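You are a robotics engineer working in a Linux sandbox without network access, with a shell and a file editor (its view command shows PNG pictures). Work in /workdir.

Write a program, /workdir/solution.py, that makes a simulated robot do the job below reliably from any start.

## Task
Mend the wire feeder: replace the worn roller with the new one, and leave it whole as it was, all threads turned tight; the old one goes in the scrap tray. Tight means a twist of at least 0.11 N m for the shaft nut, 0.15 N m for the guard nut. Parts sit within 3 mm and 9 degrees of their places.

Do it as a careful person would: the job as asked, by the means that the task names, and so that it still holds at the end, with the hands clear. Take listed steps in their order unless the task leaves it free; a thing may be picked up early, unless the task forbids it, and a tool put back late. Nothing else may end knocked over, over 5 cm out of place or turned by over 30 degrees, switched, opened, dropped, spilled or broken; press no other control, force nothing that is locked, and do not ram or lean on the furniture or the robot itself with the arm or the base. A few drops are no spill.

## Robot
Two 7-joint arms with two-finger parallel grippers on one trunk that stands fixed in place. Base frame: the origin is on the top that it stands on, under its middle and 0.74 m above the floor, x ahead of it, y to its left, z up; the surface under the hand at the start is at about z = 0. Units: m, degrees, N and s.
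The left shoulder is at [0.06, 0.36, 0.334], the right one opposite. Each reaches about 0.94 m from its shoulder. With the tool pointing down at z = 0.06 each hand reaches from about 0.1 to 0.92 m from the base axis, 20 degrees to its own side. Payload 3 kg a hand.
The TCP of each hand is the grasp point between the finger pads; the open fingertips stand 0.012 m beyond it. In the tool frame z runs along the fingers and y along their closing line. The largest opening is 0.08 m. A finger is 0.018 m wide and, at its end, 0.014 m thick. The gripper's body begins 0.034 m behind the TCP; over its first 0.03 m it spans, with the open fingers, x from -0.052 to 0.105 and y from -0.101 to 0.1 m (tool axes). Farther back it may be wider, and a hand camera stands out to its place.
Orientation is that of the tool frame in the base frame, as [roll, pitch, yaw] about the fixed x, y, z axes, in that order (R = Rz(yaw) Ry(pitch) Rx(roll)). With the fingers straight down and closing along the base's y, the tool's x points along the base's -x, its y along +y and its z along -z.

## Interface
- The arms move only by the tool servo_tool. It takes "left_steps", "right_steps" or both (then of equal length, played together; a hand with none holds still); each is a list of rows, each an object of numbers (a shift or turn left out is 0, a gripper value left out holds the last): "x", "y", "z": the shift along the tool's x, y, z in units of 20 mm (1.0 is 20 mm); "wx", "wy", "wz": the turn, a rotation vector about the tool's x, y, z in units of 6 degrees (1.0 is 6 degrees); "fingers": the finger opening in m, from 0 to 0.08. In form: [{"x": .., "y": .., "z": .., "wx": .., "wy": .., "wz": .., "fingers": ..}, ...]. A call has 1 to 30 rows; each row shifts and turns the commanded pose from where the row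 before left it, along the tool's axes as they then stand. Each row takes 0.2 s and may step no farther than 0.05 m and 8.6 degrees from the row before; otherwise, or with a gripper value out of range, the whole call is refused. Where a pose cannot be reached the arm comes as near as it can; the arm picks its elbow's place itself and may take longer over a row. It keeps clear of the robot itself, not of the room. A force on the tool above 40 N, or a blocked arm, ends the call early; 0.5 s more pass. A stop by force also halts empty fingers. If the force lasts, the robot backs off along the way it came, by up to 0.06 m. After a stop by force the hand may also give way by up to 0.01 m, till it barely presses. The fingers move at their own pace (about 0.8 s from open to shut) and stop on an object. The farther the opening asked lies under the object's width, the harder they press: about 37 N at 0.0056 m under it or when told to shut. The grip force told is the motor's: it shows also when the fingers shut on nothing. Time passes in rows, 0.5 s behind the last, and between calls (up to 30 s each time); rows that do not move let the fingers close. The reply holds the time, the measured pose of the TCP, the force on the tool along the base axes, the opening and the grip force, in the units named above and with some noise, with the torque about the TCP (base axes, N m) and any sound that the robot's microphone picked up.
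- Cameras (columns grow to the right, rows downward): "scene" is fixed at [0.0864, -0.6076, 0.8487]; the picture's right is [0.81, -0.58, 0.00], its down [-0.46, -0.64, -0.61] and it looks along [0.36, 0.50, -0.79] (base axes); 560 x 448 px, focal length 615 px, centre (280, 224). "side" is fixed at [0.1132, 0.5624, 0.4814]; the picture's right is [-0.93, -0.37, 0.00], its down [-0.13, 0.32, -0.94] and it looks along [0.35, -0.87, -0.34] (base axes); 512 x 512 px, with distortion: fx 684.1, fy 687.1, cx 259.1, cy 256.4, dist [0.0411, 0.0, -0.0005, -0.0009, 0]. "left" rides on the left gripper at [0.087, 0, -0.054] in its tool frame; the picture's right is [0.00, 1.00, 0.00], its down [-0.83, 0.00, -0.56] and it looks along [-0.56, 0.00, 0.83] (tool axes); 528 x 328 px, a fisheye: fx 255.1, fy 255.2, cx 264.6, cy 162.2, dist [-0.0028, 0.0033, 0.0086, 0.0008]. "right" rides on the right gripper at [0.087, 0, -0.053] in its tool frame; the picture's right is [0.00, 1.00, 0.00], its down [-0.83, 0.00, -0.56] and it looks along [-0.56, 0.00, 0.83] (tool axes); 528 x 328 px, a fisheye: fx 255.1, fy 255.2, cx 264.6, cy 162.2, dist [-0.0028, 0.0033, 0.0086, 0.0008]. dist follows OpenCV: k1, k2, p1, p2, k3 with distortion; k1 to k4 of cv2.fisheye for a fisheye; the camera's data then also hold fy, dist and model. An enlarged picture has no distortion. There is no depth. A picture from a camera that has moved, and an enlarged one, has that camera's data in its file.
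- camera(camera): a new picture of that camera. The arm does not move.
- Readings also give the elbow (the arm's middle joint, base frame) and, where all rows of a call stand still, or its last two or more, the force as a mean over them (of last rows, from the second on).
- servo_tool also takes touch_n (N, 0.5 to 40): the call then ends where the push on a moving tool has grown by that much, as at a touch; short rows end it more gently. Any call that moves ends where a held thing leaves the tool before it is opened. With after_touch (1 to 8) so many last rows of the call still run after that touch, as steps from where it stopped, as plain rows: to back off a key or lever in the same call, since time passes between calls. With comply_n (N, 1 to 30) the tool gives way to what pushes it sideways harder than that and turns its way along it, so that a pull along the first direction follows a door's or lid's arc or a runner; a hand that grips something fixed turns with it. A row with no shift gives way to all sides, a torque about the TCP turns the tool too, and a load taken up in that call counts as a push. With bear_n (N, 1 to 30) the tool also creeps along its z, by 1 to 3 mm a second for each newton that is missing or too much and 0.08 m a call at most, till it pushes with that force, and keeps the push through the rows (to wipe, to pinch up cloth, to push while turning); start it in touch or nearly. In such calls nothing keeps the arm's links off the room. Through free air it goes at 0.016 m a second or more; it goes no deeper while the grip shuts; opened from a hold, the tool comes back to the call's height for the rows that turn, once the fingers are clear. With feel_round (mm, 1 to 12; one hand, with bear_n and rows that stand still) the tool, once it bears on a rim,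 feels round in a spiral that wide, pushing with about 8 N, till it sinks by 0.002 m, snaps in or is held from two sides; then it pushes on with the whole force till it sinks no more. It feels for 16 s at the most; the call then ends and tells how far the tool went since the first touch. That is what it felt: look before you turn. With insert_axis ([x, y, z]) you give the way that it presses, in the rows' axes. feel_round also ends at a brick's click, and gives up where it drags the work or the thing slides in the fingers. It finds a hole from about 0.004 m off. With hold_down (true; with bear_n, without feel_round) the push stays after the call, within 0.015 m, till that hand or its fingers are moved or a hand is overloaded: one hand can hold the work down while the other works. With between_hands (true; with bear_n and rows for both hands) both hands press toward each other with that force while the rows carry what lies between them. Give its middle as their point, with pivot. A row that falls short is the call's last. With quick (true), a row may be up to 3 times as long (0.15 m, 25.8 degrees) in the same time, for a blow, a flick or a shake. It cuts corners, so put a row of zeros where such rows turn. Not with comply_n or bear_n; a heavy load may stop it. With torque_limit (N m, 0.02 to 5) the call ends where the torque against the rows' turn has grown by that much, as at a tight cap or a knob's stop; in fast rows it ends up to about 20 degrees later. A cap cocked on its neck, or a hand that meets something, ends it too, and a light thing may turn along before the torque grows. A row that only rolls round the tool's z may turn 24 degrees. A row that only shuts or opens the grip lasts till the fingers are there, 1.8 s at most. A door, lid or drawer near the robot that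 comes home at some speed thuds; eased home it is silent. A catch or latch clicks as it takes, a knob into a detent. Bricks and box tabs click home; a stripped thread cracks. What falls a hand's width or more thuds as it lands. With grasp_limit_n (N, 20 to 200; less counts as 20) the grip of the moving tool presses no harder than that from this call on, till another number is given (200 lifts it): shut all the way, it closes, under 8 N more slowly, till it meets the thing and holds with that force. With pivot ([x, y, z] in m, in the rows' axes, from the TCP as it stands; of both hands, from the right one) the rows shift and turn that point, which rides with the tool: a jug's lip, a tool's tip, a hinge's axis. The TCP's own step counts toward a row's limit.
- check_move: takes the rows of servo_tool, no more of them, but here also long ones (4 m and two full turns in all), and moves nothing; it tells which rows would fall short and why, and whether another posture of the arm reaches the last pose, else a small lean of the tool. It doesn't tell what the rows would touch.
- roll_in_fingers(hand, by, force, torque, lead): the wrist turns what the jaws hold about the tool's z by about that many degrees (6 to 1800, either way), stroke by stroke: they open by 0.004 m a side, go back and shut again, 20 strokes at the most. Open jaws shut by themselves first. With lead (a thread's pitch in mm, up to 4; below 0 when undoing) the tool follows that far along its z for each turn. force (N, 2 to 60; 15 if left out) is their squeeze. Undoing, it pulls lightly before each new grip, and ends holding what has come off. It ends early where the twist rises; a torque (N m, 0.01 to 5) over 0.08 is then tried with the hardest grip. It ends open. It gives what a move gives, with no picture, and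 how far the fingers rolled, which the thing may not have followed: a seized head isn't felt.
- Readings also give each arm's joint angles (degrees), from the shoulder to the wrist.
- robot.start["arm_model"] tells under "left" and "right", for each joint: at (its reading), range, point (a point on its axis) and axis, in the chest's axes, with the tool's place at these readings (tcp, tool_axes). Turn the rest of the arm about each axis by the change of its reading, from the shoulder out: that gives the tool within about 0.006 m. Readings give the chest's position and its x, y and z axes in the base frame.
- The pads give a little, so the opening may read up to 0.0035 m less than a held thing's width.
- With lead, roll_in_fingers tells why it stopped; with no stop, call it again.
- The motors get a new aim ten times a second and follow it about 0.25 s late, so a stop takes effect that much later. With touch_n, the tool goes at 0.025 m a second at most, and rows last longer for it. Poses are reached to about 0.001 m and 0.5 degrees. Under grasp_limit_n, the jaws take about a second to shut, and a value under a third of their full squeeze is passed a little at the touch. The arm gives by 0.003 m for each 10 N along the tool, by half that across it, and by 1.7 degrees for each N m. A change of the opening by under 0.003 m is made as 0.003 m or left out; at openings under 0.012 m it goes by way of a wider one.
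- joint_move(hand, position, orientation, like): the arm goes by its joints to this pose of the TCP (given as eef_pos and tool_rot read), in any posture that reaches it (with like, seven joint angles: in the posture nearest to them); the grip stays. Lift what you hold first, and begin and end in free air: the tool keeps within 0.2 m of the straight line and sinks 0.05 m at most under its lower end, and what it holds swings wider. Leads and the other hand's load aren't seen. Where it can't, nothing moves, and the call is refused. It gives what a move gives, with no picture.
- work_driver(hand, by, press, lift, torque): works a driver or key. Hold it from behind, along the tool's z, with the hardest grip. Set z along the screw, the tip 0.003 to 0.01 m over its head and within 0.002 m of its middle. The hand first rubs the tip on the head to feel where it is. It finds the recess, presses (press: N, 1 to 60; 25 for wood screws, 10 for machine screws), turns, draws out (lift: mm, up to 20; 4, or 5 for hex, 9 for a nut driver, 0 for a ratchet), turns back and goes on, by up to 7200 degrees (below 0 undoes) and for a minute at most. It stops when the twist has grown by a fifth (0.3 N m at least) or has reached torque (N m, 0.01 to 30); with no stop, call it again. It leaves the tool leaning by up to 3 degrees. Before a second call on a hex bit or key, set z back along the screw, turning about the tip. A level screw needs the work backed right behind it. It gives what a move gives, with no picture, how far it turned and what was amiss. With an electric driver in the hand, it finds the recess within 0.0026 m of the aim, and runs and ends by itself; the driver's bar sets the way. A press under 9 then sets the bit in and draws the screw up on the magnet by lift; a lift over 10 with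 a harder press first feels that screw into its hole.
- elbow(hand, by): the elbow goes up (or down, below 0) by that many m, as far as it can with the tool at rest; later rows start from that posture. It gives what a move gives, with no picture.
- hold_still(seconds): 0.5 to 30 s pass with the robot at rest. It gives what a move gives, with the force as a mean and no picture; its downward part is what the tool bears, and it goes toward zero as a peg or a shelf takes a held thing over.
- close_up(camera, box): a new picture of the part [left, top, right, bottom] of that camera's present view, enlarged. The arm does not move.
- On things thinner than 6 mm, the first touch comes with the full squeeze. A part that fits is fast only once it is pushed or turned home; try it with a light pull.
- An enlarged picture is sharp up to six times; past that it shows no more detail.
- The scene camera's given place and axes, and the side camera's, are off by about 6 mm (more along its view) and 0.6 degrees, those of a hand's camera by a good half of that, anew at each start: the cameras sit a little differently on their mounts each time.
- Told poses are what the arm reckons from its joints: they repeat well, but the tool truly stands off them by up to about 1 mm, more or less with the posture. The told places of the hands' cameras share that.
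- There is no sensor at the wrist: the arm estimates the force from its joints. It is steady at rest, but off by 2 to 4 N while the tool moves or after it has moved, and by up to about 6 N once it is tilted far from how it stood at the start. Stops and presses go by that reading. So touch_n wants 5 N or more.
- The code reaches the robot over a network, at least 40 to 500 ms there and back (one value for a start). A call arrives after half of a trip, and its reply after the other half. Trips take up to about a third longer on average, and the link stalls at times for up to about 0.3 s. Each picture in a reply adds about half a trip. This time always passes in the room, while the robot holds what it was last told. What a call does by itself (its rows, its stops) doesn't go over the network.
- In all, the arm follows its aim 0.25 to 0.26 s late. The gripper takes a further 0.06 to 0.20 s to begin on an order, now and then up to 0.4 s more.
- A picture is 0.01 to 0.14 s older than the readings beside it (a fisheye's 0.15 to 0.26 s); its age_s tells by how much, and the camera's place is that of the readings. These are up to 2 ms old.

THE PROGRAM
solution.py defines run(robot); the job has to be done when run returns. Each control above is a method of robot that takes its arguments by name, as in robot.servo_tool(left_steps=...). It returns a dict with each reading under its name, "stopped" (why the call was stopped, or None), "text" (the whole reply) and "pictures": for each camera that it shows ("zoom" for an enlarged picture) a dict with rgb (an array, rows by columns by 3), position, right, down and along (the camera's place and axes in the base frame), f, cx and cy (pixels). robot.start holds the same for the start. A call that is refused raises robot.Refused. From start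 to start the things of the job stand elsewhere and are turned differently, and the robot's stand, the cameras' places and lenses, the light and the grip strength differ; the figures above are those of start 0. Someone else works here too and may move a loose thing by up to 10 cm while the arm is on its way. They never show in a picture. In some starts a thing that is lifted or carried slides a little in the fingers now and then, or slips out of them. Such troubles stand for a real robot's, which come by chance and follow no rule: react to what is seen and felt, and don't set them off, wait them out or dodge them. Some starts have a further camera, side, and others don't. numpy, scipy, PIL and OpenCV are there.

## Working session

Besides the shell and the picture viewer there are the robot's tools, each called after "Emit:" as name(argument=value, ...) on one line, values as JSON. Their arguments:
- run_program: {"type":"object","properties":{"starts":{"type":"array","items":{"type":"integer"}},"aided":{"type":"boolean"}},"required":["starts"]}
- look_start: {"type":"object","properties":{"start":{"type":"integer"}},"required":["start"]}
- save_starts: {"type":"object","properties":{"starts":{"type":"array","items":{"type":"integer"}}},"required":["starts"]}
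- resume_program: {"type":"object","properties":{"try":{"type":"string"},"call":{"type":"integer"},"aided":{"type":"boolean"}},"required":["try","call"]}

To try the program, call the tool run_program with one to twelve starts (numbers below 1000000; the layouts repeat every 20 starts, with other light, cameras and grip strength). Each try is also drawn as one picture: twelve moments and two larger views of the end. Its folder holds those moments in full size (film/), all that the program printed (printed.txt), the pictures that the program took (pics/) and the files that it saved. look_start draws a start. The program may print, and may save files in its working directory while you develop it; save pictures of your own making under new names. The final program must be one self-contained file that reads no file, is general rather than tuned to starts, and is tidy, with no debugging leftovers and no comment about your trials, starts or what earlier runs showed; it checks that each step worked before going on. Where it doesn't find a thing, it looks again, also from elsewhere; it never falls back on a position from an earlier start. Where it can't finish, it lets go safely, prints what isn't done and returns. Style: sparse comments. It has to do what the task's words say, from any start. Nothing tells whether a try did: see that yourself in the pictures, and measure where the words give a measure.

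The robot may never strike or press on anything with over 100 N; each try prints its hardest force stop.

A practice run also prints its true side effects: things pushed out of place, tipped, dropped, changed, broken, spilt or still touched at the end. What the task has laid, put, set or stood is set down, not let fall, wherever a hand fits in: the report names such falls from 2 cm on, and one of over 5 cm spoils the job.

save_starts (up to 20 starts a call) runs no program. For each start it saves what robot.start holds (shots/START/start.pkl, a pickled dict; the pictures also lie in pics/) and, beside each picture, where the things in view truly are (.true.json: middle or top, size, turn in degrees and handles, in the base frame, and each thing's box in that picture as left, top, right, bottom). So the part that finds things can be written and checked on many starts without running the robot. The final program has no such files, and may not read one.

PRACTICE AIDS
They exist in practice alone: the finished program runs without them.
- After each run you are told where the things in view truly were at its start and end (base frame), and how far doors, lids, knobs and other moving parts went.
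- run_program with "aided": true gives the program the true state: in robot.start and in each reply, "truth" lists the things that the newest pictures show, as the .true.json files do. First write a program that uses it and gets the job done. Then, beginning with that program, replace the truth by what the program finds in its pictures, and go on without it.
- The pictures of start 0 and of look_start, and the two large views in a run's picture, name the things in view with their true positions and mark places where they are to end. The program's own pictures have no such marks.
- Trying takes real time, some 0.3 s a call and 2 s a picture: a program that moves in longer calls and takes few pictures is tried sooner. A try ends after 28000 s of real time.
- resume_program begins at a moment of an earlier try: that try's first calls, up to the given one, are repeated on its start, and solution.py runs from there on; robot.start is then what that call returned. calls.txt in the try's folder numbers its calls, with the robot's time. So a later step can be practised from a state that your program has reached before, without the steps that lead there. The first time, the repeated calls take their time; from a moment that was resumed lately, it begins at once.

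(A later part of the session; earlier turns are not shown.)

Emit:
run_program(starts=[240,241,242,243,244,245,246,247,248,249,250,251], aided=true)

```text
start 240: the program ran to its end; ended at 688 s after 334 calls; force stops 0; side effects: none; picture: runs/040_start240/film.png
truly, at the start (base frame, m): new roller middle [0.288, -0.252, 0.008], turned 86.0 degrees; shaft collar middle [0.368, -0.13, 0.069], turned -90.0 degrees; pressure yoke middle [0.395, -0.13, 0.06], turned -90.0 degrees; roller guard middle [0.368, -0.13, 0.106], turned -90.0 degrees; shaft nut middle [0.368, -0.13, 0.082], turned -90.0 degrees; guard nut middle [0.368, -0.178, 0.109], turned -90.0 degrees; worn roller middle [0.368, -0.13, 0.057], turned -90.0 degrees; scrap top [0.377, -0.346, 0.004], turned -15.0 degrees; feeder leaflet middle [0.623, -0.209, 0.133], turned -88.0 degrees; spool nut middle [0.38, 0.0, 0.098], turned -90.0 degrees; wire spool middle [0.38, 0.0, 0.068], turned -90.0 degrees; scrap tray middle [0.377, -0.346, 0.015], turned -15.0 degrees
truly, at the end (base frame, m): new roller middle [0.288, -0.252, 0.008], turned 86.0 degrees; shaft collar middle [0.366, -0.098, 0.049], turned -88.0 degrees; pressure yoke middle [0.395, -0.13, 0.06], turned -90.0 degrees; roller guard middle [0.227, -0.059, 0.011], turned 1.0 degrees; shaft nut middle [0.257, 0.029, 0.009], turned 135.0 degrees; guard nut middle [0.258, -0.13, 0.01], turned 133.0 degrees; worn roller middle [0.368, -0.13, 0.057], turned -90.0 degrees; scrap top [0.377, -0.346, 0.004], turned -15.0 degrees; spoon leaf middle [0.395, 0.332, 0.034], turned -90.0 degrees; spoon leaf middle [0.325, 0.332, 0.034], turned -90.0 degrees; petal holder middle [0.475, 0.355, 0.019], turned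 -90.0 degrees; stem sleeve middle [0.265, 0.37, 0.028], turned 90.0 degrees; stem sleeve middle [0.265, 0.315, 0.028], turned 90.0 degrees; stem parts board middle [0.375, 0.315, 0.011], turned -90.0 degrees; centre disc middle [0.475, 0.27, 0.014], turned 90.0 degrees; stem sleeve middle [0.265, 0.26, 0.028], turned 90.0 degrees
inj slip yoke z67; found yoke [27  0 45] t0; inj slip collar z112; found collar [-1 32 44] t1; Stopped: the collar is out of reach. Not done: fit the new roller, fit the collar, fit the shaft nut, fit the yoke, fit the guard, fit the guard nut, put the worn roller in the tray.

start 241: the program ran to its end; ended at 1798 s after 1087 calls; force stops 0; side effects: none; picture: runs/040_start241/film.png
truly, at the start (base frame, m): new roller middle [0.208, -0.195, 0.008], turned -112.0 degrees; shaft collar middle [0.318, -0.23, 0.069], turned -90.0 degrees; pressure yoke middle [0.345, -0.23, 0.06], turned -90.0 degrees; roller guard middle [0.318, -0.23, 0.106], turned -90.0 degrees; shaft nut middle [0.318, -0.23, 0.082], turned -90.0 degrees; guard nut middle [0.318, -0.278, 0.109], turned -90.0 degrees; worn roller middle [0.318, -0.23, 0.057], turned -90.0 degrees; scrap top [0.273, -0.419, 0.004], turned -93.0 degrees; feeder leaflet middle [0.58, -0.18, 0.133], turned -94.0 degrees; spool nut middle [0.33, -0.1, 0.098], turned -90.0 degrees; wire spool middle [0.33, -0.1, 0.068], turned -90.0 degrees; scrap tray middle [0.273, -0.419, 0.015], turned -93.0 degrees; centre disc middle [0.425, 0.17, 0.014], turned 90.0 degrees; petal holder middle [0.425, 0.255, 0.019], turned -90.0 degrees
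truly, at the end (base frame, m): new roller middle [0.318, -0.23, 0.057], turned 179.0 degrees; shaft collar middle [0.318, -0.23, 0.069], turned -178.0 degrees; pressure yoke middle [0.345, -0.23, 0.06], turned -90.0 degrees; roller guard middle [0.319, -0.23, 0.106], turned -90.0 degrees; shaft nut middle [0.318, -0.23, 0.082], turned -147.0 degrees; guard nut middle [0.318, -0.278, 0.108], turned -153.0 degrees; worn roller middle [0.271, -0.417, 0.012], turned 50.0 degrees; scrap top [0.273, -0.419, 0.004], turned -93.0 degrees; flower leaflet middle [0.589, 0.395, 0.133], turned -90.0 degrees; spoon petal middle [0.413, 0.54, 0.049], turned 0.0 degrees; spoon leaf middle [0.345, 0.232, 0.034], turned -90.0 degrees; spoon petal middle [0.323, 0.54, 0.049], turned 0.0 degrees; flower stand middle [0.31, 0.395, 0.095], turned -90.0 degrees; petal holder middle [0.425, 0.255, 0.019], turned -90.0 degrees; scrap tray middle [0.273, -0.419, 0.015], turned -93.0 degrees; spoon leaf middle [0.275, 0.232, 0.034], turned -90.0 degrees
inj slip new roller z21; found new roller [-114   44    0] t0; inj slip new roller z32; found new roller [-116   45    0] t0; found new roller [-170   41    0] t0; found worn roller [ -46 -186    4] t0; The feeder is mended.

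start 242: the program ran to its end; ended at 1389 s after 787 calls; force stops 0; side effects: none; picture: runs/040_start242/film.png
truly, at the start (base frame, m): new roller middle [0.257, -0.205, 0.008], turned -129.0 degrees; shaft collar middle [0.368, -0.23, 0.069], turned -90.0 degrees; pressure yoke middle [0.395, -0.23, 0.06], turned -90.0 degrees; roller guard middle [0.368, -0.23, 0.106], turned -90.0 degrees; shaft nut middle [0.368, -0.23, 0.082], turned -90.0 degrees; guard nut middle [0.368, -0.278, 0.109], turned -90.0 degrees; worn roller middle [0.368, -0.23, 0.057], turned -90.0 degrees; scrap top [0.247, -0.44, 0.004], turned 167.0 degrees; spool nut middle [0.38, -0.1, 0.098], turned -90.0 degrees; feeder leaflet middle [0.603, -0.194, 0.133], turned -91.0 degrees; wire spool middle [0.38, -0.1, 0.068], turned -90.0 degrees; scrap tray middle [0.247, -0.44, 0.015], turned 167.0 degrees; centre disc middle [0.475, 0.17, 0.014], turned 90.0 degrees
truly, at the end (base frame, m): new roller middle [0.368, -0.23, 0.057], turned -90.0 degrees; shaft collar middle [0.368, -0.23, 0.069], turned -81.0 degrees; pressure yoke middle [0.395, -0.23, 0.06], turned -90.0 degrees; roller guard middle [0.368, -0.23, 0.106], turned -90.0 degrees; shaft nut middle [0.368, -0.23, 0.082], turned -129.0 degrees; guard nut middle [0.368, -0.278, 0.108], turned 166.0 degrees; worn roller middle [0.249, -0.026, 0.008], turned 179.0 degrees; scrap top [0.247, -0.44, 0.004], turned 167.0 degrees; flower stand middle [0.36, 0.395, 0.095], turned -90.0 degrees; spoon petal middle [0.373, 0.54, 0.049], turned 0.0 degrees; flower leaflet middle [0.639, 0.395, 0.133], turned -90.0 degrees; spoon leaf middle [0.395, 0.232, 0.034], turned -90.0 degrees; spoon petal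 middle [0.463, 0.54, 0.049], turned 0.0 degrees; scrap tray middle [0.247, -0.44, 0.015], turned 167.0 degrees; spoon leaf middle [0.325, 0.232, 0.034], turned -90.0 degrees; petal holder middle [0.475, 0.255, 0.019], turned -90.0 degrees
inj slip new roller z79; found new roller [-80  16   0] t0; inj slip guard nut z52; found guard nut [-107   96    0] t0; inj slip worn roller z300; found worn roller [-65 243  17] t89; found worn roller [-117   91    0] t0; Stopped: the tray is out of reach. Not done: put the worn roller in the tray.

start 243: the program ran to its end; ended at 997 s after 614 calls; force stops 0; side effects: none; picture: runs/040_start243/film.png
truly, at the start (base frame, m): new roller middle [0.383, -0.279, 0.008], turned -130.0 degrees; shaft collar middle [0.368, -0.13, 0.069], turned -90.0 degrees; pressure yoke middle [0.395, -0.13, 0.06], turned -90.0 degrees; roller guard middle [0.368, -0.13, 0.106], turned -90.0 degrees; shaft nut middle [0.368, -0.13, 0.082], turned -90.0 degrees; guard nut middle [0.368, -0.178, 0.109], turned -90.0 degrees; worn roller middle [0.368, -0.13, 0.057], turned -90.0 degrees; scrap top [0.235, -0.213, 0.004], turned 22.0 degrees; feeder leaflet middle [0.628, -0.114, 0.133], turned -91.0 degrees; spool nut middle [0.38, 0.0, 0.098], turned -90.0 degrees; wire spool middle [0.38, 0.0, 0.068], turned -90.0 degrees; centre disc middle [0.475, 0.27, 0.014], turned 90.0 degrees
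truly, at the end (base frame, m): new roller middle [0.368, -0.13, 0.057], turned -89.0 degrees; shaft collar middle [0.369, -0.13, 0.069], turned 43.0 degrees; pressure yoke middle [0.395, -0.13, 0.06], turned -90.0 degrees; roller guard middle [0.368, -0.13, 0.106], turned -90.0 degrees; shaft nut middle [0.368, -0.13, 0.082], turned 76.0 degrees; guard nut middle [0.368, -0.178, 0.108], turned 136.0 degrees; worn roller middle [0.237, -0.212, 0.012], turned -111.0 degrees; scrap top [0.235, -0.213, 0.004], turned 22.0 degrees; spoon leaf middle [0.395, 0.332, 0.034], turned -90.0 degrees; spoon leaf middle [0.325, 0.332, 0.034], turned -90.0 degrees; petal holder middle [0.475, 0.355, 0.019], turned -90.0 degrees; stem sleeve middle [0.265, 0.37, 0.028], turned 90.0 degrees; stem sleeve middle [0.265, 0.315, 0.028], turned 90.0 degrees; stem parts board middle [0.375, 0.315, 0.011], turned -90.0 degrees; centre disc middle [0.475, 0.27, 0.014], turned 90.0 degrees; stem sleeve middle [0.265, 0.26, 0.028], turned 90.0 degrees
inj slip yoke z69; found yoke [27  0 45] t0; found collar [-38 254   0] t0; inj slip collar z109; found collar [-82  45   0] t0; The feeder is mended.

start 244: the program ran to its end; ended at 1080 s after 609 calls; force stops 1, the hardest at 40 N; side effects: none; picture: runs/040_start244/film.png
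truly, at the start (base frame, m): new roller middle [0.468, -0.202, 0.008], turned -10.0 degrees; shaft collar middle [0.368, -0.13, 0.069], turned -90.0 degrees; pressure yoke middle [0.395, -0.13, 0.06], turned -90.0 degrees; roller guard middle [0.368, -0.13, 0.106], turned -90.0 degrees; shaft nut middle [0.368, -0.13, 0.082], turned -90.0 degrees; guard nut middle [0.368, -0.178, 0.109], turned -90.0 degrees; worn roller middle [0.368, -0.13, 0.057], turned -90.0 degrees; scrap top [0.43, -0.354, 0.004], turned -73.0 degrees; spool nut middle [0.38, 0.0, 0.098], turned -90.0 degrees; wire spool middle [0.38, 0.0, 0.068], turned -90.0 degrees; feeder leaflet middle [0.639, -0.111, 0.133], turned -91.0 degrees; scrap tray middle [0.43, -0.354, 0.015], turned -73.0 degrees; centre disc middle [0.475, 0.27, 0.014], turned 90.0 degrees
truly, at the end (base frame, m): new roller middle [0.368, -0.13, 0.057], turned 90.0 degrees; shaft collar middle [0.368, -0.129, 0.069], turned -72.0 degrees; pressure yoke middle [0.395, -0.13, 0.06], turned -90.0 degrees; roller guard middle [0.368, -0.13, 0.106], turned 89.0 degrees; shaft nut middle [0.368, -0.13, 0.082], turned -22.0 degrees; guard nut middle [0.368, -0.178, 0.108], turned -94.0 degrees; worn roller middle [0.43, -0.354, 0.012], turned 175.0 degrees; scrap top [0.43, -0.354, 0.004], turned -73.0 degrees; petal holder middle [0.475, 0.355, 0.019], turned -90.0 degrees; stem parts board middle [0.375, 0.315, 0.011], turned -90.0 degrees; centre disc middle [0.475, 0.27, 0.014], turned 90.0 degrees; flower leaflet middle [0.639, 0.495, 0.133], turned -90.0 degrees
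slip guard nut z118; found guard nut [  0 -48 104] t0; inj slip shaft nut z61; found shaft nut [-30  63  44] t6; inj slip worn roller z119; found worn roller [-32 -17  44] t2; found worn roller [  62 -224    4] t0; The feeder is mended.

start 245: the program ran to its end; ended at 747 s after 412 calls; force stops 0; side effects: none; picture: runs/040_start245/film.png
truly, at the start (base frame, m): new roller middle [0.2, -0.186, 0.008], turned -96.0 degrees; shaft collar middle [0.368, -0.13, 0.069], turned -90.0 degrees; pressure yoke middle [0.395, -0.13, 0.06], turned -90.0 degrees; roller guard middle [0.368, -0.13, 0.106], turned -90.0 degrees; shaft nut middle [0.368, -0.13, 0.082], turned -90.0 degrees; guard nut middle [0.368, -0.178, 0.109], turned -90.0 degrees; worn roller middle [0.368, -0.13, 0.057], turned -90.0 degrees; scrap top [0.406, -0.324, 0.004], turned 86.0 degrees; feeder leaflet middle [0.617, -0.069, 0.133], turned -91.0 degrees; spool nut middle [0.38, 0.0, 0.098], turned -90.0 degrees; wire spool middle [0.38, 0.0, 0.068], turned -90.0 degrees; scrap tray middle [0.406, -0.324, 0.015], turned 86.0 degrees
truly, at the end (base frame, m): new roller middle [0.2, -0.186, 0.008], turned -96.0 degrees; shaft collar middle [0.366, -0.057, 0.049], turned -89.0 degrees; pressure yoke middle [0.259, 0.085, 0.015], turned 0.0 degrees; roller guard middle [0.226, -0.058, 0.011], turned -180.0 degrees; shaft nut middle [0.258, 0.03, 0.009], turned 141.0 degrees; guard nut middle [0.258, -0.13, 0.01], turned -101.0 degrees; worn roller middle [0.368, -0.13, 0.057], turned -90.0 degrees; scrap top [0.406, -0.324, 0.004], turned 86.0 degrees; spool nut middle [0.38, 0.0, 0.098], turned -90.0 degrees; wire spool middle [0.38, 0.0, 0.068], turned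 -90.0 degrees; stem sleeve middle [0.265, 0.26, 0.028], turned 90.0 degrees; stem sleeve middle [0.265, 0.315, 0.028], turned 90.0 degrees; spoon leaf middle [0.325, 0.332, 0.034], turned -90.0 degrees; stem sleeve middle [0.265, 0.37, 0.028], turned 90.0 degrees; stem parts board middle [0.375, 0.315, 0.011], turned -90.0 degrees; spoon leaf middle [0.395, 0.332, 0.034], turned -90.0 degrees
inj slip collar z101; Stopped: the collar was not found. Not done: fit the new roller, fit the collar, fit the shaft nut, fit the yoke, fit the guard, fit the guard nut, put the worn roller in the tray.
found yoke [-110  214    0] t2;

start 246: the program ran to its end; ended at 1129 s after 680 calls; force stops 0; side effects: none; picture: runs/040_start246/film.png
truly, at the start (base frame, m): new roller middle [0.185, -0.142, 0.008], turned -163.0 degrees; shaft collar middle [0.368, -0.13, 0.069], turned -90.0 degrees; pressure yoke middle [0.395, -0.13, 0.06], turned -90.0 degrees; roller guard middle [0.368, -0.13, 0.106], turned -90.0 degrees; shaft nut middle [0.368, -0.13, 0.082], turned -90.0 degrees; guard nut middle [0.368, -0.178, 0.109], turned -90.0 degrees; worn roller middle [0.368, -0.13, 0.057], turned -90.0 degrees; scrap top [0.357, -0.325, 0.004], turned 48.0 degrees; spool nut middle [0.38, 0.0, 0.098], turned -90.0 degrees; feeder leaflet middle [0.587, -0.114, 0.133], turned -77.0 degrees; wire spool middle [0.38, 0.0, 0.068], turned -90.0 degrees; scrap tray middle [0.357, -0.325, 0.015], turned 48.0 degrees
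truly, at the end (base frame, m): new roller middle [0.368, -0.13, 0.057], turned -90.0 degrees; shaft collar middle [0.368, -0.13, 0.069], turned -78.0 degrees; pressure yoke middle [0.395, -0.129, 0.06], turned -90.0 degrees; roller guard middle [0.368, -0.13, 0.106], turned 90.0 degrees; shaft nut middle [0.368, -0.13, 0.082], turned 93.0 degrees; guard nut middle [0.368, -0.178, 0.108], turned -105.0 degrees; worn roller middle [0.357, -0.324, 0.012], turned 138.0 degrees; scrap top [0.357, -0.325, 0.004], turned 48.0 degrees; spoon leaf middle [0.395, 0.332, 0.034], turned -90.0 degrees; spoon leaf middle [0.325, 0.332, 0.034], turned -90.0 degrees; petal holder middle [0.475, 0.355, 0.019], turned -90.0 degrees; stem sleeve middle [0.265, 0.37, 0.028], turned 90.0 degrees; stem sleeve middle [0.265, 0.315, 0.028], turned 90.0 degrees; stem parts board middle [0.375, 0.315, 0.011], turned -90.0 degrees; centre disc middle [0.475, 0.27, 0.014], turned 90.0 degrees; stem sleeve middle [0.265, 0.26, 0.028], turned 90.0 degrees
slip guard nut z108; found guard nut [-152  -36   18] t180; found guard nut [-110    5   13] t92; found guard nut [-112    0    6] t58; found guard nut [-110   -1    0] t0; inj slip guard z32; found guard [-141   70    0] t0; inj slip worn roller z85; found worn roller [ 0  0 49] t0; inj slip worn roller z86; found worn roller [ 0  0 49] t0; inj slip guard nut z117; found guard nut [  0 -48 104] t0; The feeder is mended.

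start 247: the program ran to its end; ended at 476 s after 251 calls; force stops 0; side effects: none; picture: runs/040_start247/film.png
truly, at the start (base frame, m): new roller middle [0.282, -0.353, 0.008], turned 31.0 degrees; shaft collar middle [0.368, -0.13, 0.069], turned -90.0 degrees; pressure yoke middle [0.395, -0.13, 0.06], turned -90.0 degrees; roller guard middle [0.368, -0.13, 0.106], turned -90.0 degrees; shaft nut middle [0.368, -0.13, 0.082], turned -90.0 degrees; guard nut middle [0.368, -0.178, 0.109], turned -90.0 degrees; worn roller middle [0.368, -0.13, 0.057], turned -90.0 degrees; scrap top [0.408, -0.329, 0.004], turned -96.0 degrees; feeder leaflet middle [0.636, -0.154, 0.133], turned -88.0 degrees; spool nut middle [0.38, 0.0, 0.098], turned -90.0 degrees; wire spool middle [0.38, 0.0, 0.068], turned -90.0 degrees; scrap tray middle [0.408, -0.329, 0.015], turned -96.0 degrees
truly, at the end (base frame, m): new roller middle [0.282, -0.353, 0.008], turned 31.0 degrees; shaft collar middle [0.368, -0.13, 0.069], turned -90.0 degrees; pressure yoke middle [0.395, -0.13, 0.06], turned -90.0 degrees; roller guard middle [0.226, -0.059, 0.011], turned 180.0 degrees; shaft nut middle [0.348, -0.073, 0.057], turned 158.0 degrees; guard nut middle [0.258, -0.13, 0.01], turned 132.0 degrees; worn roller middle [0.368, -0.13, 0.057], turned -90.0 degrees; scrap top [0.408, -0.329, 0.004], turned -96.0 degrees; spoon leaf middle [0.395, 0.332, 0.034], turned -90.0 degrees; spoon leaf middle [0.325, 0.332, 0.034], turned -90.0 degrees; petal holder middle [0.475, 0.355, 0.019], turned -90.0 degrees; stem sleeve middle [0.265, 0.37, 0.028], turned 90.0 degrees; stem sleeve middle [0.265, 0.315, 0.028], turned 90.0 degrees; stem parts board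 middle [0.375, 0.315, 0.011], turned -90.0 degrees; centre disc middle [0.475, 0.27, 0.014], turned 90.0 degrees; stem sleeve middle [0.265, 0.26, 0.028], turned 90.0 degrees
inj slip guard z114; found guard [ 0  0 95] t0; inj slip shaft nut z83; found shaft nut [-23  48  57] t91; Stopped: the shaft nut is out of reach. Not done: fit the new roller, fit the collar, fit the shaft nut, fit the yoke, fit the guard, fit the guard nut, put the worn roller in the tray.

start 248: the program ran to its end; ended at 1193 s after 719 calls; force stops 0; side effects: none; picture: runs/040_start248/film.png
truly, at the start (base frame, m): new roller middle [0.257, -0.166, 0.008], turned 91.0 degrees; shaft collar middle [0.368, -0.13, 0.069], turned -90.0 degrees; pressure yoke middle [0.395, -0.13, 0.06], turned -90.0 degrees; roller guard middle [0.368, -0.13, 0.106], turned -90.0 degrees; shaft nut middle [0.368, -0.13, 0.082], turned -90.0 degrees; guard nut middle [0.368, -0.178, 0.109], turned -90.0 degrees; worn roller middle [0.368, -0.13, 0.057], turned -90.0 degrees; scrap top [0.43, -0.339, 0.004], turned -88.0 degrees; spool nut middle [0.38, 0.0, 0.098], turned -90.0 degrees; feeder leaflet middle [0.623, -0.002, 0.133], turned -91.0 degrees; wire spool middle [0.38, 0.0, 0.068], turned -90.0 degrees; scrap tray middle [0.43, -0.339, 0.015], turned -88.0 degrees; centre disc middle [0.475, 0.27, 0.014], turned 90.0 degrees
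truly, at the end (base frame, m): new roller middle [0.368, -0.13, 0.057], turned 2.0 degrees; shaft collar middle [0.368, -0.13, 0.069], turned -91.0 degrees; pressure yoke middle [0.395, -0.13, 0.06], turned -90.0 degrees; roller guard middle [0.368, -0.13, 0.106], turned -90.0 degrees; shaft nut middle [0.368, -0.13, 0.082], turned 82.0 degrees; guard nut middle [0.368, -0.178, 0.108], turned 156.0 degrees; worn roller middle [0.429, -0.337, 0.012], turned 152.0 degrees; scrap top [0.43, -0.339, 0.004], turned -88.0 degrees; spoon leaf middle [0.395, 0.332, 0.034], turned -90.0 degrees; spoon leaf middle [0.325, 0.332, 0.034], turned -90.0 degrees; petal holder middle [0.475, 0.355, 0.019], turned -90.0 degrees; stem sleeve middle [0.265, 0.37, 0.028], turned 90.0 degrees; stem sleeve middle [0.265, 0.315, 0.028], turned 90.0 degrees; stem parts board middle [0.375, 0.315, 0.011], turned -90.0 degrees; centre disc middle [0.475, 0.27, 0.014], turned 90.0 degrees; stem sleeve middle [0.265, 0.26, 0.028], turned 90.0 degrees
inj slip guard z85; found guard [-147   62    9] t22; inj slip guard z41; found guard [-148   63    9] t21; inj slip guard z40; found guard [-150   59    9] t22; inj slip collar z96; found collar [-44  84  44] t2; found worn roller [  60 -207    4] t0; The feeder is mended.

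start 249: the program ran to its end; ended at 1302 s after 848 calls; force stops 0; side effects: none; picture: runs/040_start249/film.png
truly, at the start (base frame, m): new roller middle [0.299, -0.373, 0.008], turned -8.0 degrees; shaft collar middle [0.368, -0.18, 0.069], turned -90.0 degrees; pressure yoke middle [0.395, -0.18, 0.06], turned -90.0 degrees; roller guard middle [0.368, -0.18, 0.106], turned -90.0 degrees; shaft nut middle [0.368, -0.18, 0.082], turned -90.0 degrees; guard nut middle [0.368, -0.228, 0.109], turned -90.0 degrees; worn roller middle [0.368, -0.18, 0.057], turned -90.0 degrees; scrap top [0.482, -0.386, 0.004], turned -58.0 degrees; feeder leaflet middle [0.611, -0.084, 0.133], turned -88.0 degrees; spool nut middle [0.38, -0.05, 0.098], turned -90.0 degrees; wire spool middle [0.38, -0.05, 0.068], turned -90.0 degrees; scrap tray middle [0.482, -0.386, 0.015], turned -58.0 degrees
truly, at the end (base frame, m): new roller middle [0.368, -0.18, 0.057], turned -1.0 degrees; shaft collar middle [0.369, -0.18, 0.069], turned -15.0 degrees; pressure yoke middle [0.395, -0.18, 0.06], turned -90.0 degrees; roller guard middle [0.368, -0.18, 0.106], turned -90.0 degrees; shaft nut middle [0.368, -0.18, 0.082], turned 151.0 degrees; guard nut middle [0.368, -0.228, 0.108], turned 153.0 degrees; worn roller middle [0.48, -0.385, 0.012], turned -85.0 degrees; scrap top [0.482, -0.386, 0.004], turned -58.0 degrees; spoon leaf middle [0.395, 0.282, 0.034], turned -90.0 degrees; spoon leaf middle [0.325, 0.282, 0.034], turned -90.0 degrees; petal holder middle [0.475, 0.305, 0.019], turned -90.0 degrees; stem sleeve middle [0.265, 0.32, 0.028], turned 90.0 degrees; flower stand middle [0.36, 0.445, 0.095], turned -90.0 degrees; flower leaflet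 middle [0.639, 0.445, 0.133], turned -90.0 degrees; stem sleeve middle [0.265, 0.265, 0.028], turned 90.0 degrees; stem parts board middle [0.375, 0.265, 0.011], turned -90.0 degrees
found worn roller [ 111 -204    4] t0; slip new roller z114; found new roller [ -82 -106    0] t0; inj slip new roller z48; found new roller [  1 275   0] t0; inj slip new roller z94; found new roller [  4 229   0] t0; inj slip yoke z91; found yoke [27  0 45] t0; inj slip collar z112; found collar [-17  49  44] t2; The feeder is mended.

start 250: the program ran to its end; ended at 535 s after 301 calls; force stops 0; side effects: none; picture: runs/040_start250/film.png
truly, at the start (base frame, m): new roller middle [0.38, -0.301, 0.008], turned 132.0 degrees; shaft collar middle [0.368, -0.13, 0.069], turned -90.0 degrees; pressure yoke middle [0.395, -0.13, 0.06], turned -90.0 degrees; roller guard middle [0.368, -0.13, 0.106], turned -90.0 degrees; shaft nut middle [0.368, -0.13, 0.082], turned -90.0 degrees; guard nut middle [0.368, -0.178, 0.109], turned -90.0 degrees; worn roller middle [0.368, -0.13, 0.057], turned -90.0 degrees; scrap top [0.258, -0.31, 0.004], turned -4.0 degrees; feeder leaflet middle [0.585, -0.07, 0.133], turned -78.0 degrees; spool nut middle [0.38, 0.0, 0.098], turned -90.0 degrees; wire spool middle [0.38, 0.0, 0.068], turned -90.0 degrees; scrap tray middle [0.258, -0.31, 0.015], turned -4.0 degrees; centre disc middle [0.475, 0.27, 0.014], turned 90.0 degrees
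truly, at the end (base frame, m): new roller middle [0.38, -0.301, 0.008], turned 132.0 degrees; shaft collar middle [0.366, -0.014, 0.098], turned -33.0 degrees; pressure yoke middle [0.395, -0.13, 0.06], turned -90.0 degrees; roller guard middle [0.233, -0.062, 0.011], turned -176.0 degrees; shaft nut middle [0.258, 0.021, 0.009], turned 136.0 degrees; guard nut middle [0.258, -0.13, 0.01], turned 133.0 degrees; worn roller middle [0.368, -0.13, 0.057], turned -90.0 degrees; scrap top [0.258, -0.31, 0.004], turned -4.0 degrees; spoon leaf middle [0.395, 0.332, 0.034], turned -90.0 degrees; spoon leaf middle [0.325, 0.332, 0.034], turned -90.0 degrees; petal holder middle [0.475, 0.355, 0.019], turned -90.0 degrees; stem sleeve middle [0.265, 0.37, 0.028], turned 90.0 degrees; stem sleeve middle [0.265, 0.315, 0.028], turned 90.0 degrees; stem parts board middle [0.375, 0.315, 0.011], turned -90.0 degrees; centre disc middle [0.475, 0.27, 0.014], turned 90.0 degrees; stem sleeve middle [0.265, 0.26, 0.028], turned 90.0 degrees
inj slip guard z32; found guard [-133   68    0] t0; inj slip collar z115; found collar [ -4 112  97] t88; Stopped: the collar is out of reach. Not done: fit the new roller, fit the collar, fit the shaft nut, fit the yoke, fit the guard, fit the guard nut, put the worn roller in the tray.

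start 251: the program ran to its end; ended at 908 s after 545 calls; force stops 1, the hardest at 40 N; side effects: none; picture: runs/040_start251/film.png
truly, at the start (base frame, m): new roller middle [0.212, -0.236, 0.008], turned -175.0 degrees; shaft collar middle [0.318, -0.18, 0.069], turned -90.0 degrees; pressure yoke middle [0.345, -0.18, 0.06], turned -90.0 degrees; roller guard middle [0.318, -0.18, 0.106], turned -90.0 degrees; shaft nut middle [0.318, -0.18, 0.082], turned -90.0 degrees; guard nut middle [0.318, -0.228, 0.109], turned -90.0 degrees; worn roller middle [0.318, -0.18, 0.057], turned -90.0 degrees; scrap top [0.278, -0.36, 0.004], turned 91.0 degrees; feeder leaflet middle [0.548, -0.065, 0.133], turned -84.0 degrees; spool nut middle [0.33, -0.05, 0.098], turned -90.0 degrees; wire spool middle [0.33, -0.05, 0.068], turned -90.0 degrees; scrap tray middle [0.278, -0.36, 0.015], turned 91.0 degrees
truly, at the end (base frame, m): new roller middle [0.318, -0.18, 0.057], turned 89.0 degrees; shaft collar middle [0.319, -0.18, 0.069], turned -73.0 degrees; pressure yoke middle [0.42, -0.109, 0.015], turned -88.0 degrees; roller guard middle [0.242, 0.07, 0.011], turned 0.0 degrees; shaft nut middle [0.318, -0.18, 0.082], turned -152.0 degrees; guard nut middle [0.21, -0.114, 0.01], turned -92.0 degrees; worn roller middle [0.277, -0.36, 0.012], turned -173.0 degrees; scrap top [0.278, -0.36, 0.004], turned 91.0 degrees; flower leaflet middle [0.589, 0.445, 0.133], turned -90.0 degrees; spoon leaf middle [0.345, 0.282, 0.034], turned -90.0 degrees; petal holder middle [0.425, 0.305, 0.019], turned -90.0 degrees; spoon leaf middle [0.275, 0.282, 0.034], turned -90.0 degrees; flower stand middle [0.31, 0.445, 0.095], turned -90.0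 degrees; centre disc middle [0.425, 0.22, 0.014], turned 90.0 degrees; stem parts board middle [0.325, 0.265, 0.011], turned -90.0 degrees; spoon petal middle [0.413, 0.59, 0.049], turned 0.0 degrees
inj slip guard nut z31; found guard nut [-108   66    0] t0; inj slip yoke z92; found yoke [30  1 57] t10; inj slip yoke z103; found yoke [105  70  29] t174; slip new roller z60; found new roller [-79  -3   0] t0; found shaft nut [-145   68    0] t0; Stopped: the yoke is out of reach. Not done: fit the yoke, fit the guard, fit the guard nut.
```

```bash
cd /workdir; c() { sed 's/  */ /g; s/\[ /[/g; s/ \]/]/g' | cut -c1-${1:-190}; }; sed -n '/> scrap R/,$p' runs/040_start242/log.txt | grep -v "^ *File\|^    [a-z]\|\^^" | c | awk '/no reach/{n++; if(n%12!=1) next} 1' | head -50; echo; sed -n '/> fit yoke/,$p' runs/040_start251/log.txt | grep -v "^ *File\|^    [a-z]\|\^^" | c | awk '/no reach/{n++; if(n%12!=1) next} 1' | head -24; grep -h "passed its" runs/040*/log.txt | c 100
```

```text
1113.5 > scrap R worn roller #608
1113.5 > pick R worn roller #608
1119.3 choose R [1560] worn roller -> ([321.6 86. 19.] y60/p0 0.0514)
1129.9 swing_to [321.6 86. 370.] y60/p0 -> True | tcp [321.4 86.2 370.7] F [0.9 0.1 1.4] w 0.0515
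1135.0 inspect R worn roller [321.6 86. 0.] 0.0120 -> True | est [324.4 87.4 0.] 0 t0 loose true [322 86 8] y60.0 t0
1138.8 still_there R worn roller -> True | tcp [323.8 87.4 57.4] F [0.9 1. 1.3] w 0.0515 | est [324.4 87.4 0.] 0 t0 loose true [322 86 8] y60.0 t0
1142.1 creep 0.0190 -> False | tcp [323.1 87.3 18.9] F [1.3 -0.9 2.8] w 0.0515
1143.5 close_on R worn roller -> True | tcp [323.1 87.4 19.1] F [1.4 -1. 3.] w 0.0374 | est [324.4 87.4 0.] 0 t0 held true [322 86 8] y60.0 t0
1143.5 pick -> True | tcp [323.1 87.4 19.1] F [1.4 -1. 3.] w 0.0374 | est [324.4 87.4 0.] 0 t0 held true [322 86 8] y60.0 t0
1143.5 choose R [1176] worn roller -> ([255.6 -444.5 29.9] y141/p-31 0.0454)
1151.0 INJECT worn roller [304. -54.7 319.6]
1152.9 SLIP worn roller [303.9 -51.1 300.9]
1152.9 > search worn roller #629
1152.9 > locate worn roller [303.9 -51.1 300.9] 0.0343 #629
1160.2 swing_to [300. -620. 380.] y0/p0 -> True | tcp [300.4 -620.4 380.6] F [0.1 -1.1 2.4] w 0.0
1184.9 swing_to [323.9 -85.7 220.] y120/p0 -> True | tcp [324.2 -86.1 220.] F [-0.6 0.9 -0.8] w 0.0799
1187.6 fit_pose 3 views 0.39 [321.7 -47.2 65.7] t84 true [304 6 18] y12.0 t90
1187.6 locate -> False | est [303.9 -51.1 300.9] 0 t0 lost true [304 6 18] y12.0 t90
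1215.4 > locate worn roller [290. 2. 0.] 0.0243 #661
1234.3 fit_pose 3 views 0.82 [304.1 5.6 17.1] t89 true [304 6 18] y12.0 t90
1234.3 locate -> True | est [302.7 13.5 17.] 102 t89 loose true [304 6 18] y12.0 t90
1234.3 > pick L worn roller #673
1234.3 choose L [352] worn roller -> ([304.8 3.2 22.6] y-79/p-25 0.0514)
1248.1 creep 0.0226 -> False | tcp [305. 3.6 23.2] F [0.9 0.9 1.4] w 0.0511
1250.1 close_on L worn roller -> True | tcp [305.1 3.6 23.4] F [0.9 0.6 1.2] w 0.0349 | est [302.7 13.5 17.] 102 t89 held true [305 6 18] y10.0 t90
1250.1 pick -> True | tcp [305.1 3.6 23.4] F [0.9 0.6 1.2] w 0.0349 | est [302.7 13.5 17.] 102 t89 held true [305 6 18] y10.0 t90
1250.1 > park L worn roller #678
1250.1 choose L [24] worn roller 4 -> None
1250.1 choose L [24] worn roller 4 -> None
1250.1 choose L [24] worn roller 4 -> None
1250.1 choose L [24] worn roller 4 -> None
1250.1 choose L [24] worn roller 4 -> None
1250.1 choose L [24] worn roller 4 -> None
1250.1 choose L [24] worn roller 4 -> None
1250.1 choose L [24] worn roller 4 -> None
1250.1 choose L [24] worn roller 4 -> ([248.1 -136.9 18.5] y150/p34 0.0494)
1257.1 carry [248.1 -136.9 18.5] y150/p34 -> True | tcp [247.9 -136.3 51.1] F [-0.2 2.5 -1.6] w 0.0349
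1260.1 creep 0.0305 -> False | tcp [248.2 -136.7 30.8] F [1.2 1.7 1.5] w 0.0349
1267.2 creep 0.0105 -> True | tcp [247.5 -136.6 17.] F [0. 1.7 0.5] w 0.0349
1270.9 > search worn roller #686
1270.9 > locate worn roller [249.4 -137.7 8.7] 0.0343 #686
1281.5 swing_to [269.4 -103.1 220.] y-120/p0 -> True | tcp [269. -102.7 220.1] F [0.5 0.4 1.4] w 0.0799
1297.1 fit_pose 3 views 0.90 [250.3 -138.3 7.2] t1 true [251 -138 8] y170.0 t180
1297.1 locate -> True | est [250.3 -138.3 0.] 50 t0 loose true [251 -138 8] y170.0 t180
1297.1 set_down L worn roller ([248.1 -136.9 18.5] y150/p34 0.0494) -> True | tcp [284.2 -157.3 169.6] F [-0.1 0.3 0.3] w 0.0799 | est [250.3 -138.3 0.] 50 t0 loose true [251 -138 8] y170.0 
1297.1 > scrap R worn roller #702
1297.1 > pick R worn roller #702
1308.7 choose R [1560] worn roller -> ([250.3 -138.3 19.] y-22/p0 0.0514)
1318.2 swing_to [250.3 -138.3 370.] y-22/p0 -> True | tcp [250.3 -138.5 369.5] F [-0.3 -0.1 0.1] w 0.0511
1321.9 inspect R worn roller [250.3 -138.3 0.] 0.0120 -> True | est [251.9 -140.7 0.] 0 t0 loose true [251 -138 8] y170.0 t180

 900.4 > fit yoke #541
 900.4 > pick L yoke #541
 900.4 choose L [68] yoke -> None
 900.4 > fetch yoke #541
 900.4 > pick R yoke #541
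 906.0 choose R [68] yoke -> None
 906.0 Traceback (most recent call last):
<run_path>.OutOfReach: the yoke is out of reach

During handling of the above exception, another exception occurred:

Traceback (most recent call last):
<run_path>.OutOfReach: the yoke is out of reach

 908.0 end [318.7 -179.5 0.] -0.08963900612190802
1072.4 #605 servo_tool STOP stopped in row 12 (left hand): the force on the tool passed its limit at
 868.2 #506 servo_tool STOP stopped in row 11 (left hand): the force on the tool passed its limit at
```

```bash
cd /workdir; c() { sed 's/  */ /g; s/\[ /[/g; s/ \]/]/g' | cut -c1-${1:-190}; }; awk '$1+0>1321' runs/040_start242/log.txt | grep -v "^ *File\|^    [a-z]\|\^^" | c | awk '/no reach/{n++; if(n%8!=1) next} 1' | head -16; echo; grep -B5 -A3 "passed its" runs/040_start244/log.txt runs/040_start251/log.txt -h | c 170; echo;  grep -A14 "SLIP" runs/040_start245/log.txt | grep -v swing | c 150; grep "true.*yoke\|yoke.*true" runs/040_start251/log.txt | tail -3 | c
```

```text
1321.9 inspect R worn roller [250.3 -138.3 0.] 0.0120 -> True | est [251.9 -140.7 0.] 0 t0 loose true [251 -138 8] y170.0 t180
1326.8 still_there R worn roller -> True | tcp [251.8 -141.5 57.4] F [-0.2 -0.8 0.9] w 0.0511 | est [251.9 -140.7 0.] 0 t0 loose true [251 -138 8] y170.0 t180
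1330.2 creep 0.0190 -> False | tcp [251.6 -142.1 19.3] F [1. -0.8 1.5] w 0.0511
1331.9 close_on R worn roller -> True | tcp [251.4 -141.9 19.4] F [0.2 -0.8 1.8] w 0.0364 | est [251.9 -140.7 0.] 0 t0 held true [250 -142 8] y172.0 t180
1331.9 pick -> True | tcp [251.4 -141.9 19.4] F [0.2 -0.8 1.8] w 0.0364 | est [251.9 -140.7 0.] 0 t0 held true [250 -142 8] y172.0 t180
1331.9 no reach: row 3, 4, 5, 6, 7, 8 (row 3: joint 4 at its end (1 is at the shoulder); short by 
1331.9 no reach: row 3, 4, 5, 6, 7, 8 (row 3: joint 2, 4 at its end (1 is at the shoulder); short 
1331.9 no reach: row 3, 4, 5, 6, 7, 8, 9 (row 3: joint 4 at its end (1 is at the shoulder); short 
1331.9 no reach: row 4, 5, 6 (row 4: the arm would meet the robot's body; short by 0.087 m and 9.0
1331.9 no reach: row 3, 4, 5, 6 (row 3: joint 2, 4 at its end (1 is at the shoulder); short by 0.0
1331.9 no reach: row 3, 4, 5, 6 (row 3: joint 2, 4 at its end (1 is at the shoulder); short by 0.0
1331.9 no reach: row 3, 4, 5 (row 3: the arm would meet the robot's body; short by 0.034 m and 4.0
1331.9 choose R [1176] worn roller -> None
1331.9 Traceback (most recent call last):
1331.9 > park R worn roller #767
1331.9 choose R [24] worn roller 4 -> ([250. -26. 19.4] y-15/p0 0.0494)

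1029.5 roll 239 dz -0.7 [368.4 -177.8 118.4] F [3. -2.3 2.6] Tz -0.01 w 0.0235 [18 39 45 110 -38 47 -141] true [368 -178 109] y45.0 t0
1035.8 close_on L guard nut -> True | tcp [368.3 -177.7 118.5] F [1.1 -3.1 2.2] w 0.0235 | est [368.2 -178.1 99.] 0 t0 held true [368 -178 109] y45.0 t0
1038.7 roll 239 dz -0.1 [368. -177.4 118.4] F [-3.3 -2. 3.4] Tz 0.09 w 0.0241 [17 40 46 110 -39 48 -140] true [368 -178 108] y-92.0 t0
1044.3 close_on L guard nut -> True | tcp [368.4 -177.7 118.9] F [-0.9 -1.5 3.3] w 0.0241 | est [368.2 -178.1 99.] 0 t0 held true [368 -178 108] y-92.0 t0
1065.3 twist_of L 0.0162 -> 0.3668 | tcp [368.3 -177.1 119.] F [0.7 -0.6 1.8] w 0.0241
1072.4 #605 servo_tool STOP stopped in row 12 (left hand): the force on the tool passed its limit at 40 N (the readings are from after the stop); the commanded pose is no
1073.7 creep 0.1250 -> True | tcp [368.7 -177.6 130.3] F [0.3 0.2 2.1] w 0.0
1075.0 height_of L guard nut -> 0.0003 | tcp [368.4 -177.1 169.8] F [0.2 -0.8 2.5] w 0.0 | est [368.2 -178.1 99.] 0 t0 seated true [368 -178 108] y-94.0 t0
1080.3 end [368.2 -130.1 0.] 0.04340195041555388
--
 848.6 close_on L shaft nut -> True | tcp [318.8 -179.8 93.] F [0.4 2. 1.7] w 0.0228 | est [318.7 -179.5 73.] -0 t0 held true [318 -180 84] y70.0 t0
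 851.3 roll 239 dz -0.8 [317.8 -179.4 92.2] F [-0.3 6.1 2.] Tz 0.09 w 0.0228 [24 38 41 114 -38 42 -141] true [318 -180 83] y-170.0 t0
 857.0 close_on L shaft nut -> True | tcp [318.3 -180. 92.2] F [-1.6 2.7 1.7] w 0.0228 | est [318.7 -179.5 73.] -0 t0 held true [318 -180 83] y-170.0 t0
 859.9 roll 240 dz -0.5 [318.4 -179.8 91.7] F [-3.3 2.3 1.9] Tz 0.21 w 0.0228 [23 39 42 114 -39 42 -140] true [318 -180 83] y-50.0 t0
 865.5 close_on L shaft nut -> True | tcp [318. -179.9 91.5] F [0.3 2.2 1.8] w 0.0228 | est [318.7 -179.5 73.] -0 t0 held true [318 -180 83] y-50.0 t0
 868.2 #506 servo_tool STOP stopped in row 11 (left hand): the force on the tool passed its limit at 40 N (the readings are from after the stop); the commanded pose is no
 868.2 roll 240 dz 0.2 [317.6 -180. 91.7] F [0.5 0.6 1.4] Tz 0.22 w 0.0232 [33 34 32 115 -29 38 -87] true [318 -180 82] y-152.0 t0
 873.0 close_on L shaft nut -> True | tcp [317.6 -180.1 91.8] F [-1.4 2.3 0.1] w 0.0232 | est [318.7 -179.5 73.] -0 t0 held true [318 -180 82] y-152.0 t0
 891.0 twist_of L 0.1113 -> 0.3370 | tcp [318.1 -180.7 91.8] F [-0.4 -0.3 1.7] w 0.0232

 383.5 SLIP collar [368.4 -53.3 101.6]
 383.5 > search collar #192
 383.5 > locate collar [380.4 -135.5 0.] 0.0700 #192
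 400.6 fit_pose 3 views 0.58 [376.8 -202. 52.2] t70 true [366 -57 49] y-89.0 t0
 400.6 locate -> False | est [368.4 -53.3 101.6] 0 t0 lost true [366 -57 49] y-89.0 t0
 430.0 > locate collar [270. -114. 0.] 0.0206 #215
 447.7 fit_pose 3 views 0.46 [267.4 -118. 9.8] t84 true [366 -57 49] y-89.0 t0
 447.7 locate -> False | est [368.4 -53.3 101.6] 0 t0 lost true [366 -57 49] y-89.0 t0
 447.7 > locate collar [258. 10. 0.] 0.0206 #227
 469.3 fit_pose 3 views 0.46 [261.7 32.6 20.6] t167 true [366 -57 49] y-89.0 t0
 469.3 locate -> False | est [368.4 -53.3 101.6] 0 t0 lost true [366 -57 49] y-89.0 t0
 469.3 > locate collar [246. -146. 0.] 0.0206 #239
 491.8 fit_pose 3 views 0.47 [263.2 -129.4 21.4] t11 true [366 -57 49] y-89.0 t0
 491.8 locate -> False | est [368.4 -53.3 101.6] 0 t0 lost true [366 -57 49] y-89.0 t0
 491.8 > locate collar [230. -74. 0.] 0.0206 #251
 218.9 draw_up R yoke -> None | tcp [346.9 -179.3 108.8] F [0.5 0.1 -1.3] w 0.0696 | est [345.7 -179.5 45.] -0 t0 held true [346 -179 89] y-90.0 t0
 280.9 close_on R yoke -> True | tcp [346.4 -183.6 91.] F [0.5 0. 0.3] w 0.0696 | est [348.9 -178.5 57.7] -8 t10 held true [348 -181 74] y-99.0 t9
 284.2 draw_up R yoke -> None | tcp [347.3 -183.6 110.] F [1. -2.7 -0.8] w 0.0696 | est [348.9 -178.5 57.7] -8 t10 held true [349 -181 92] y-99.0 t9
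```

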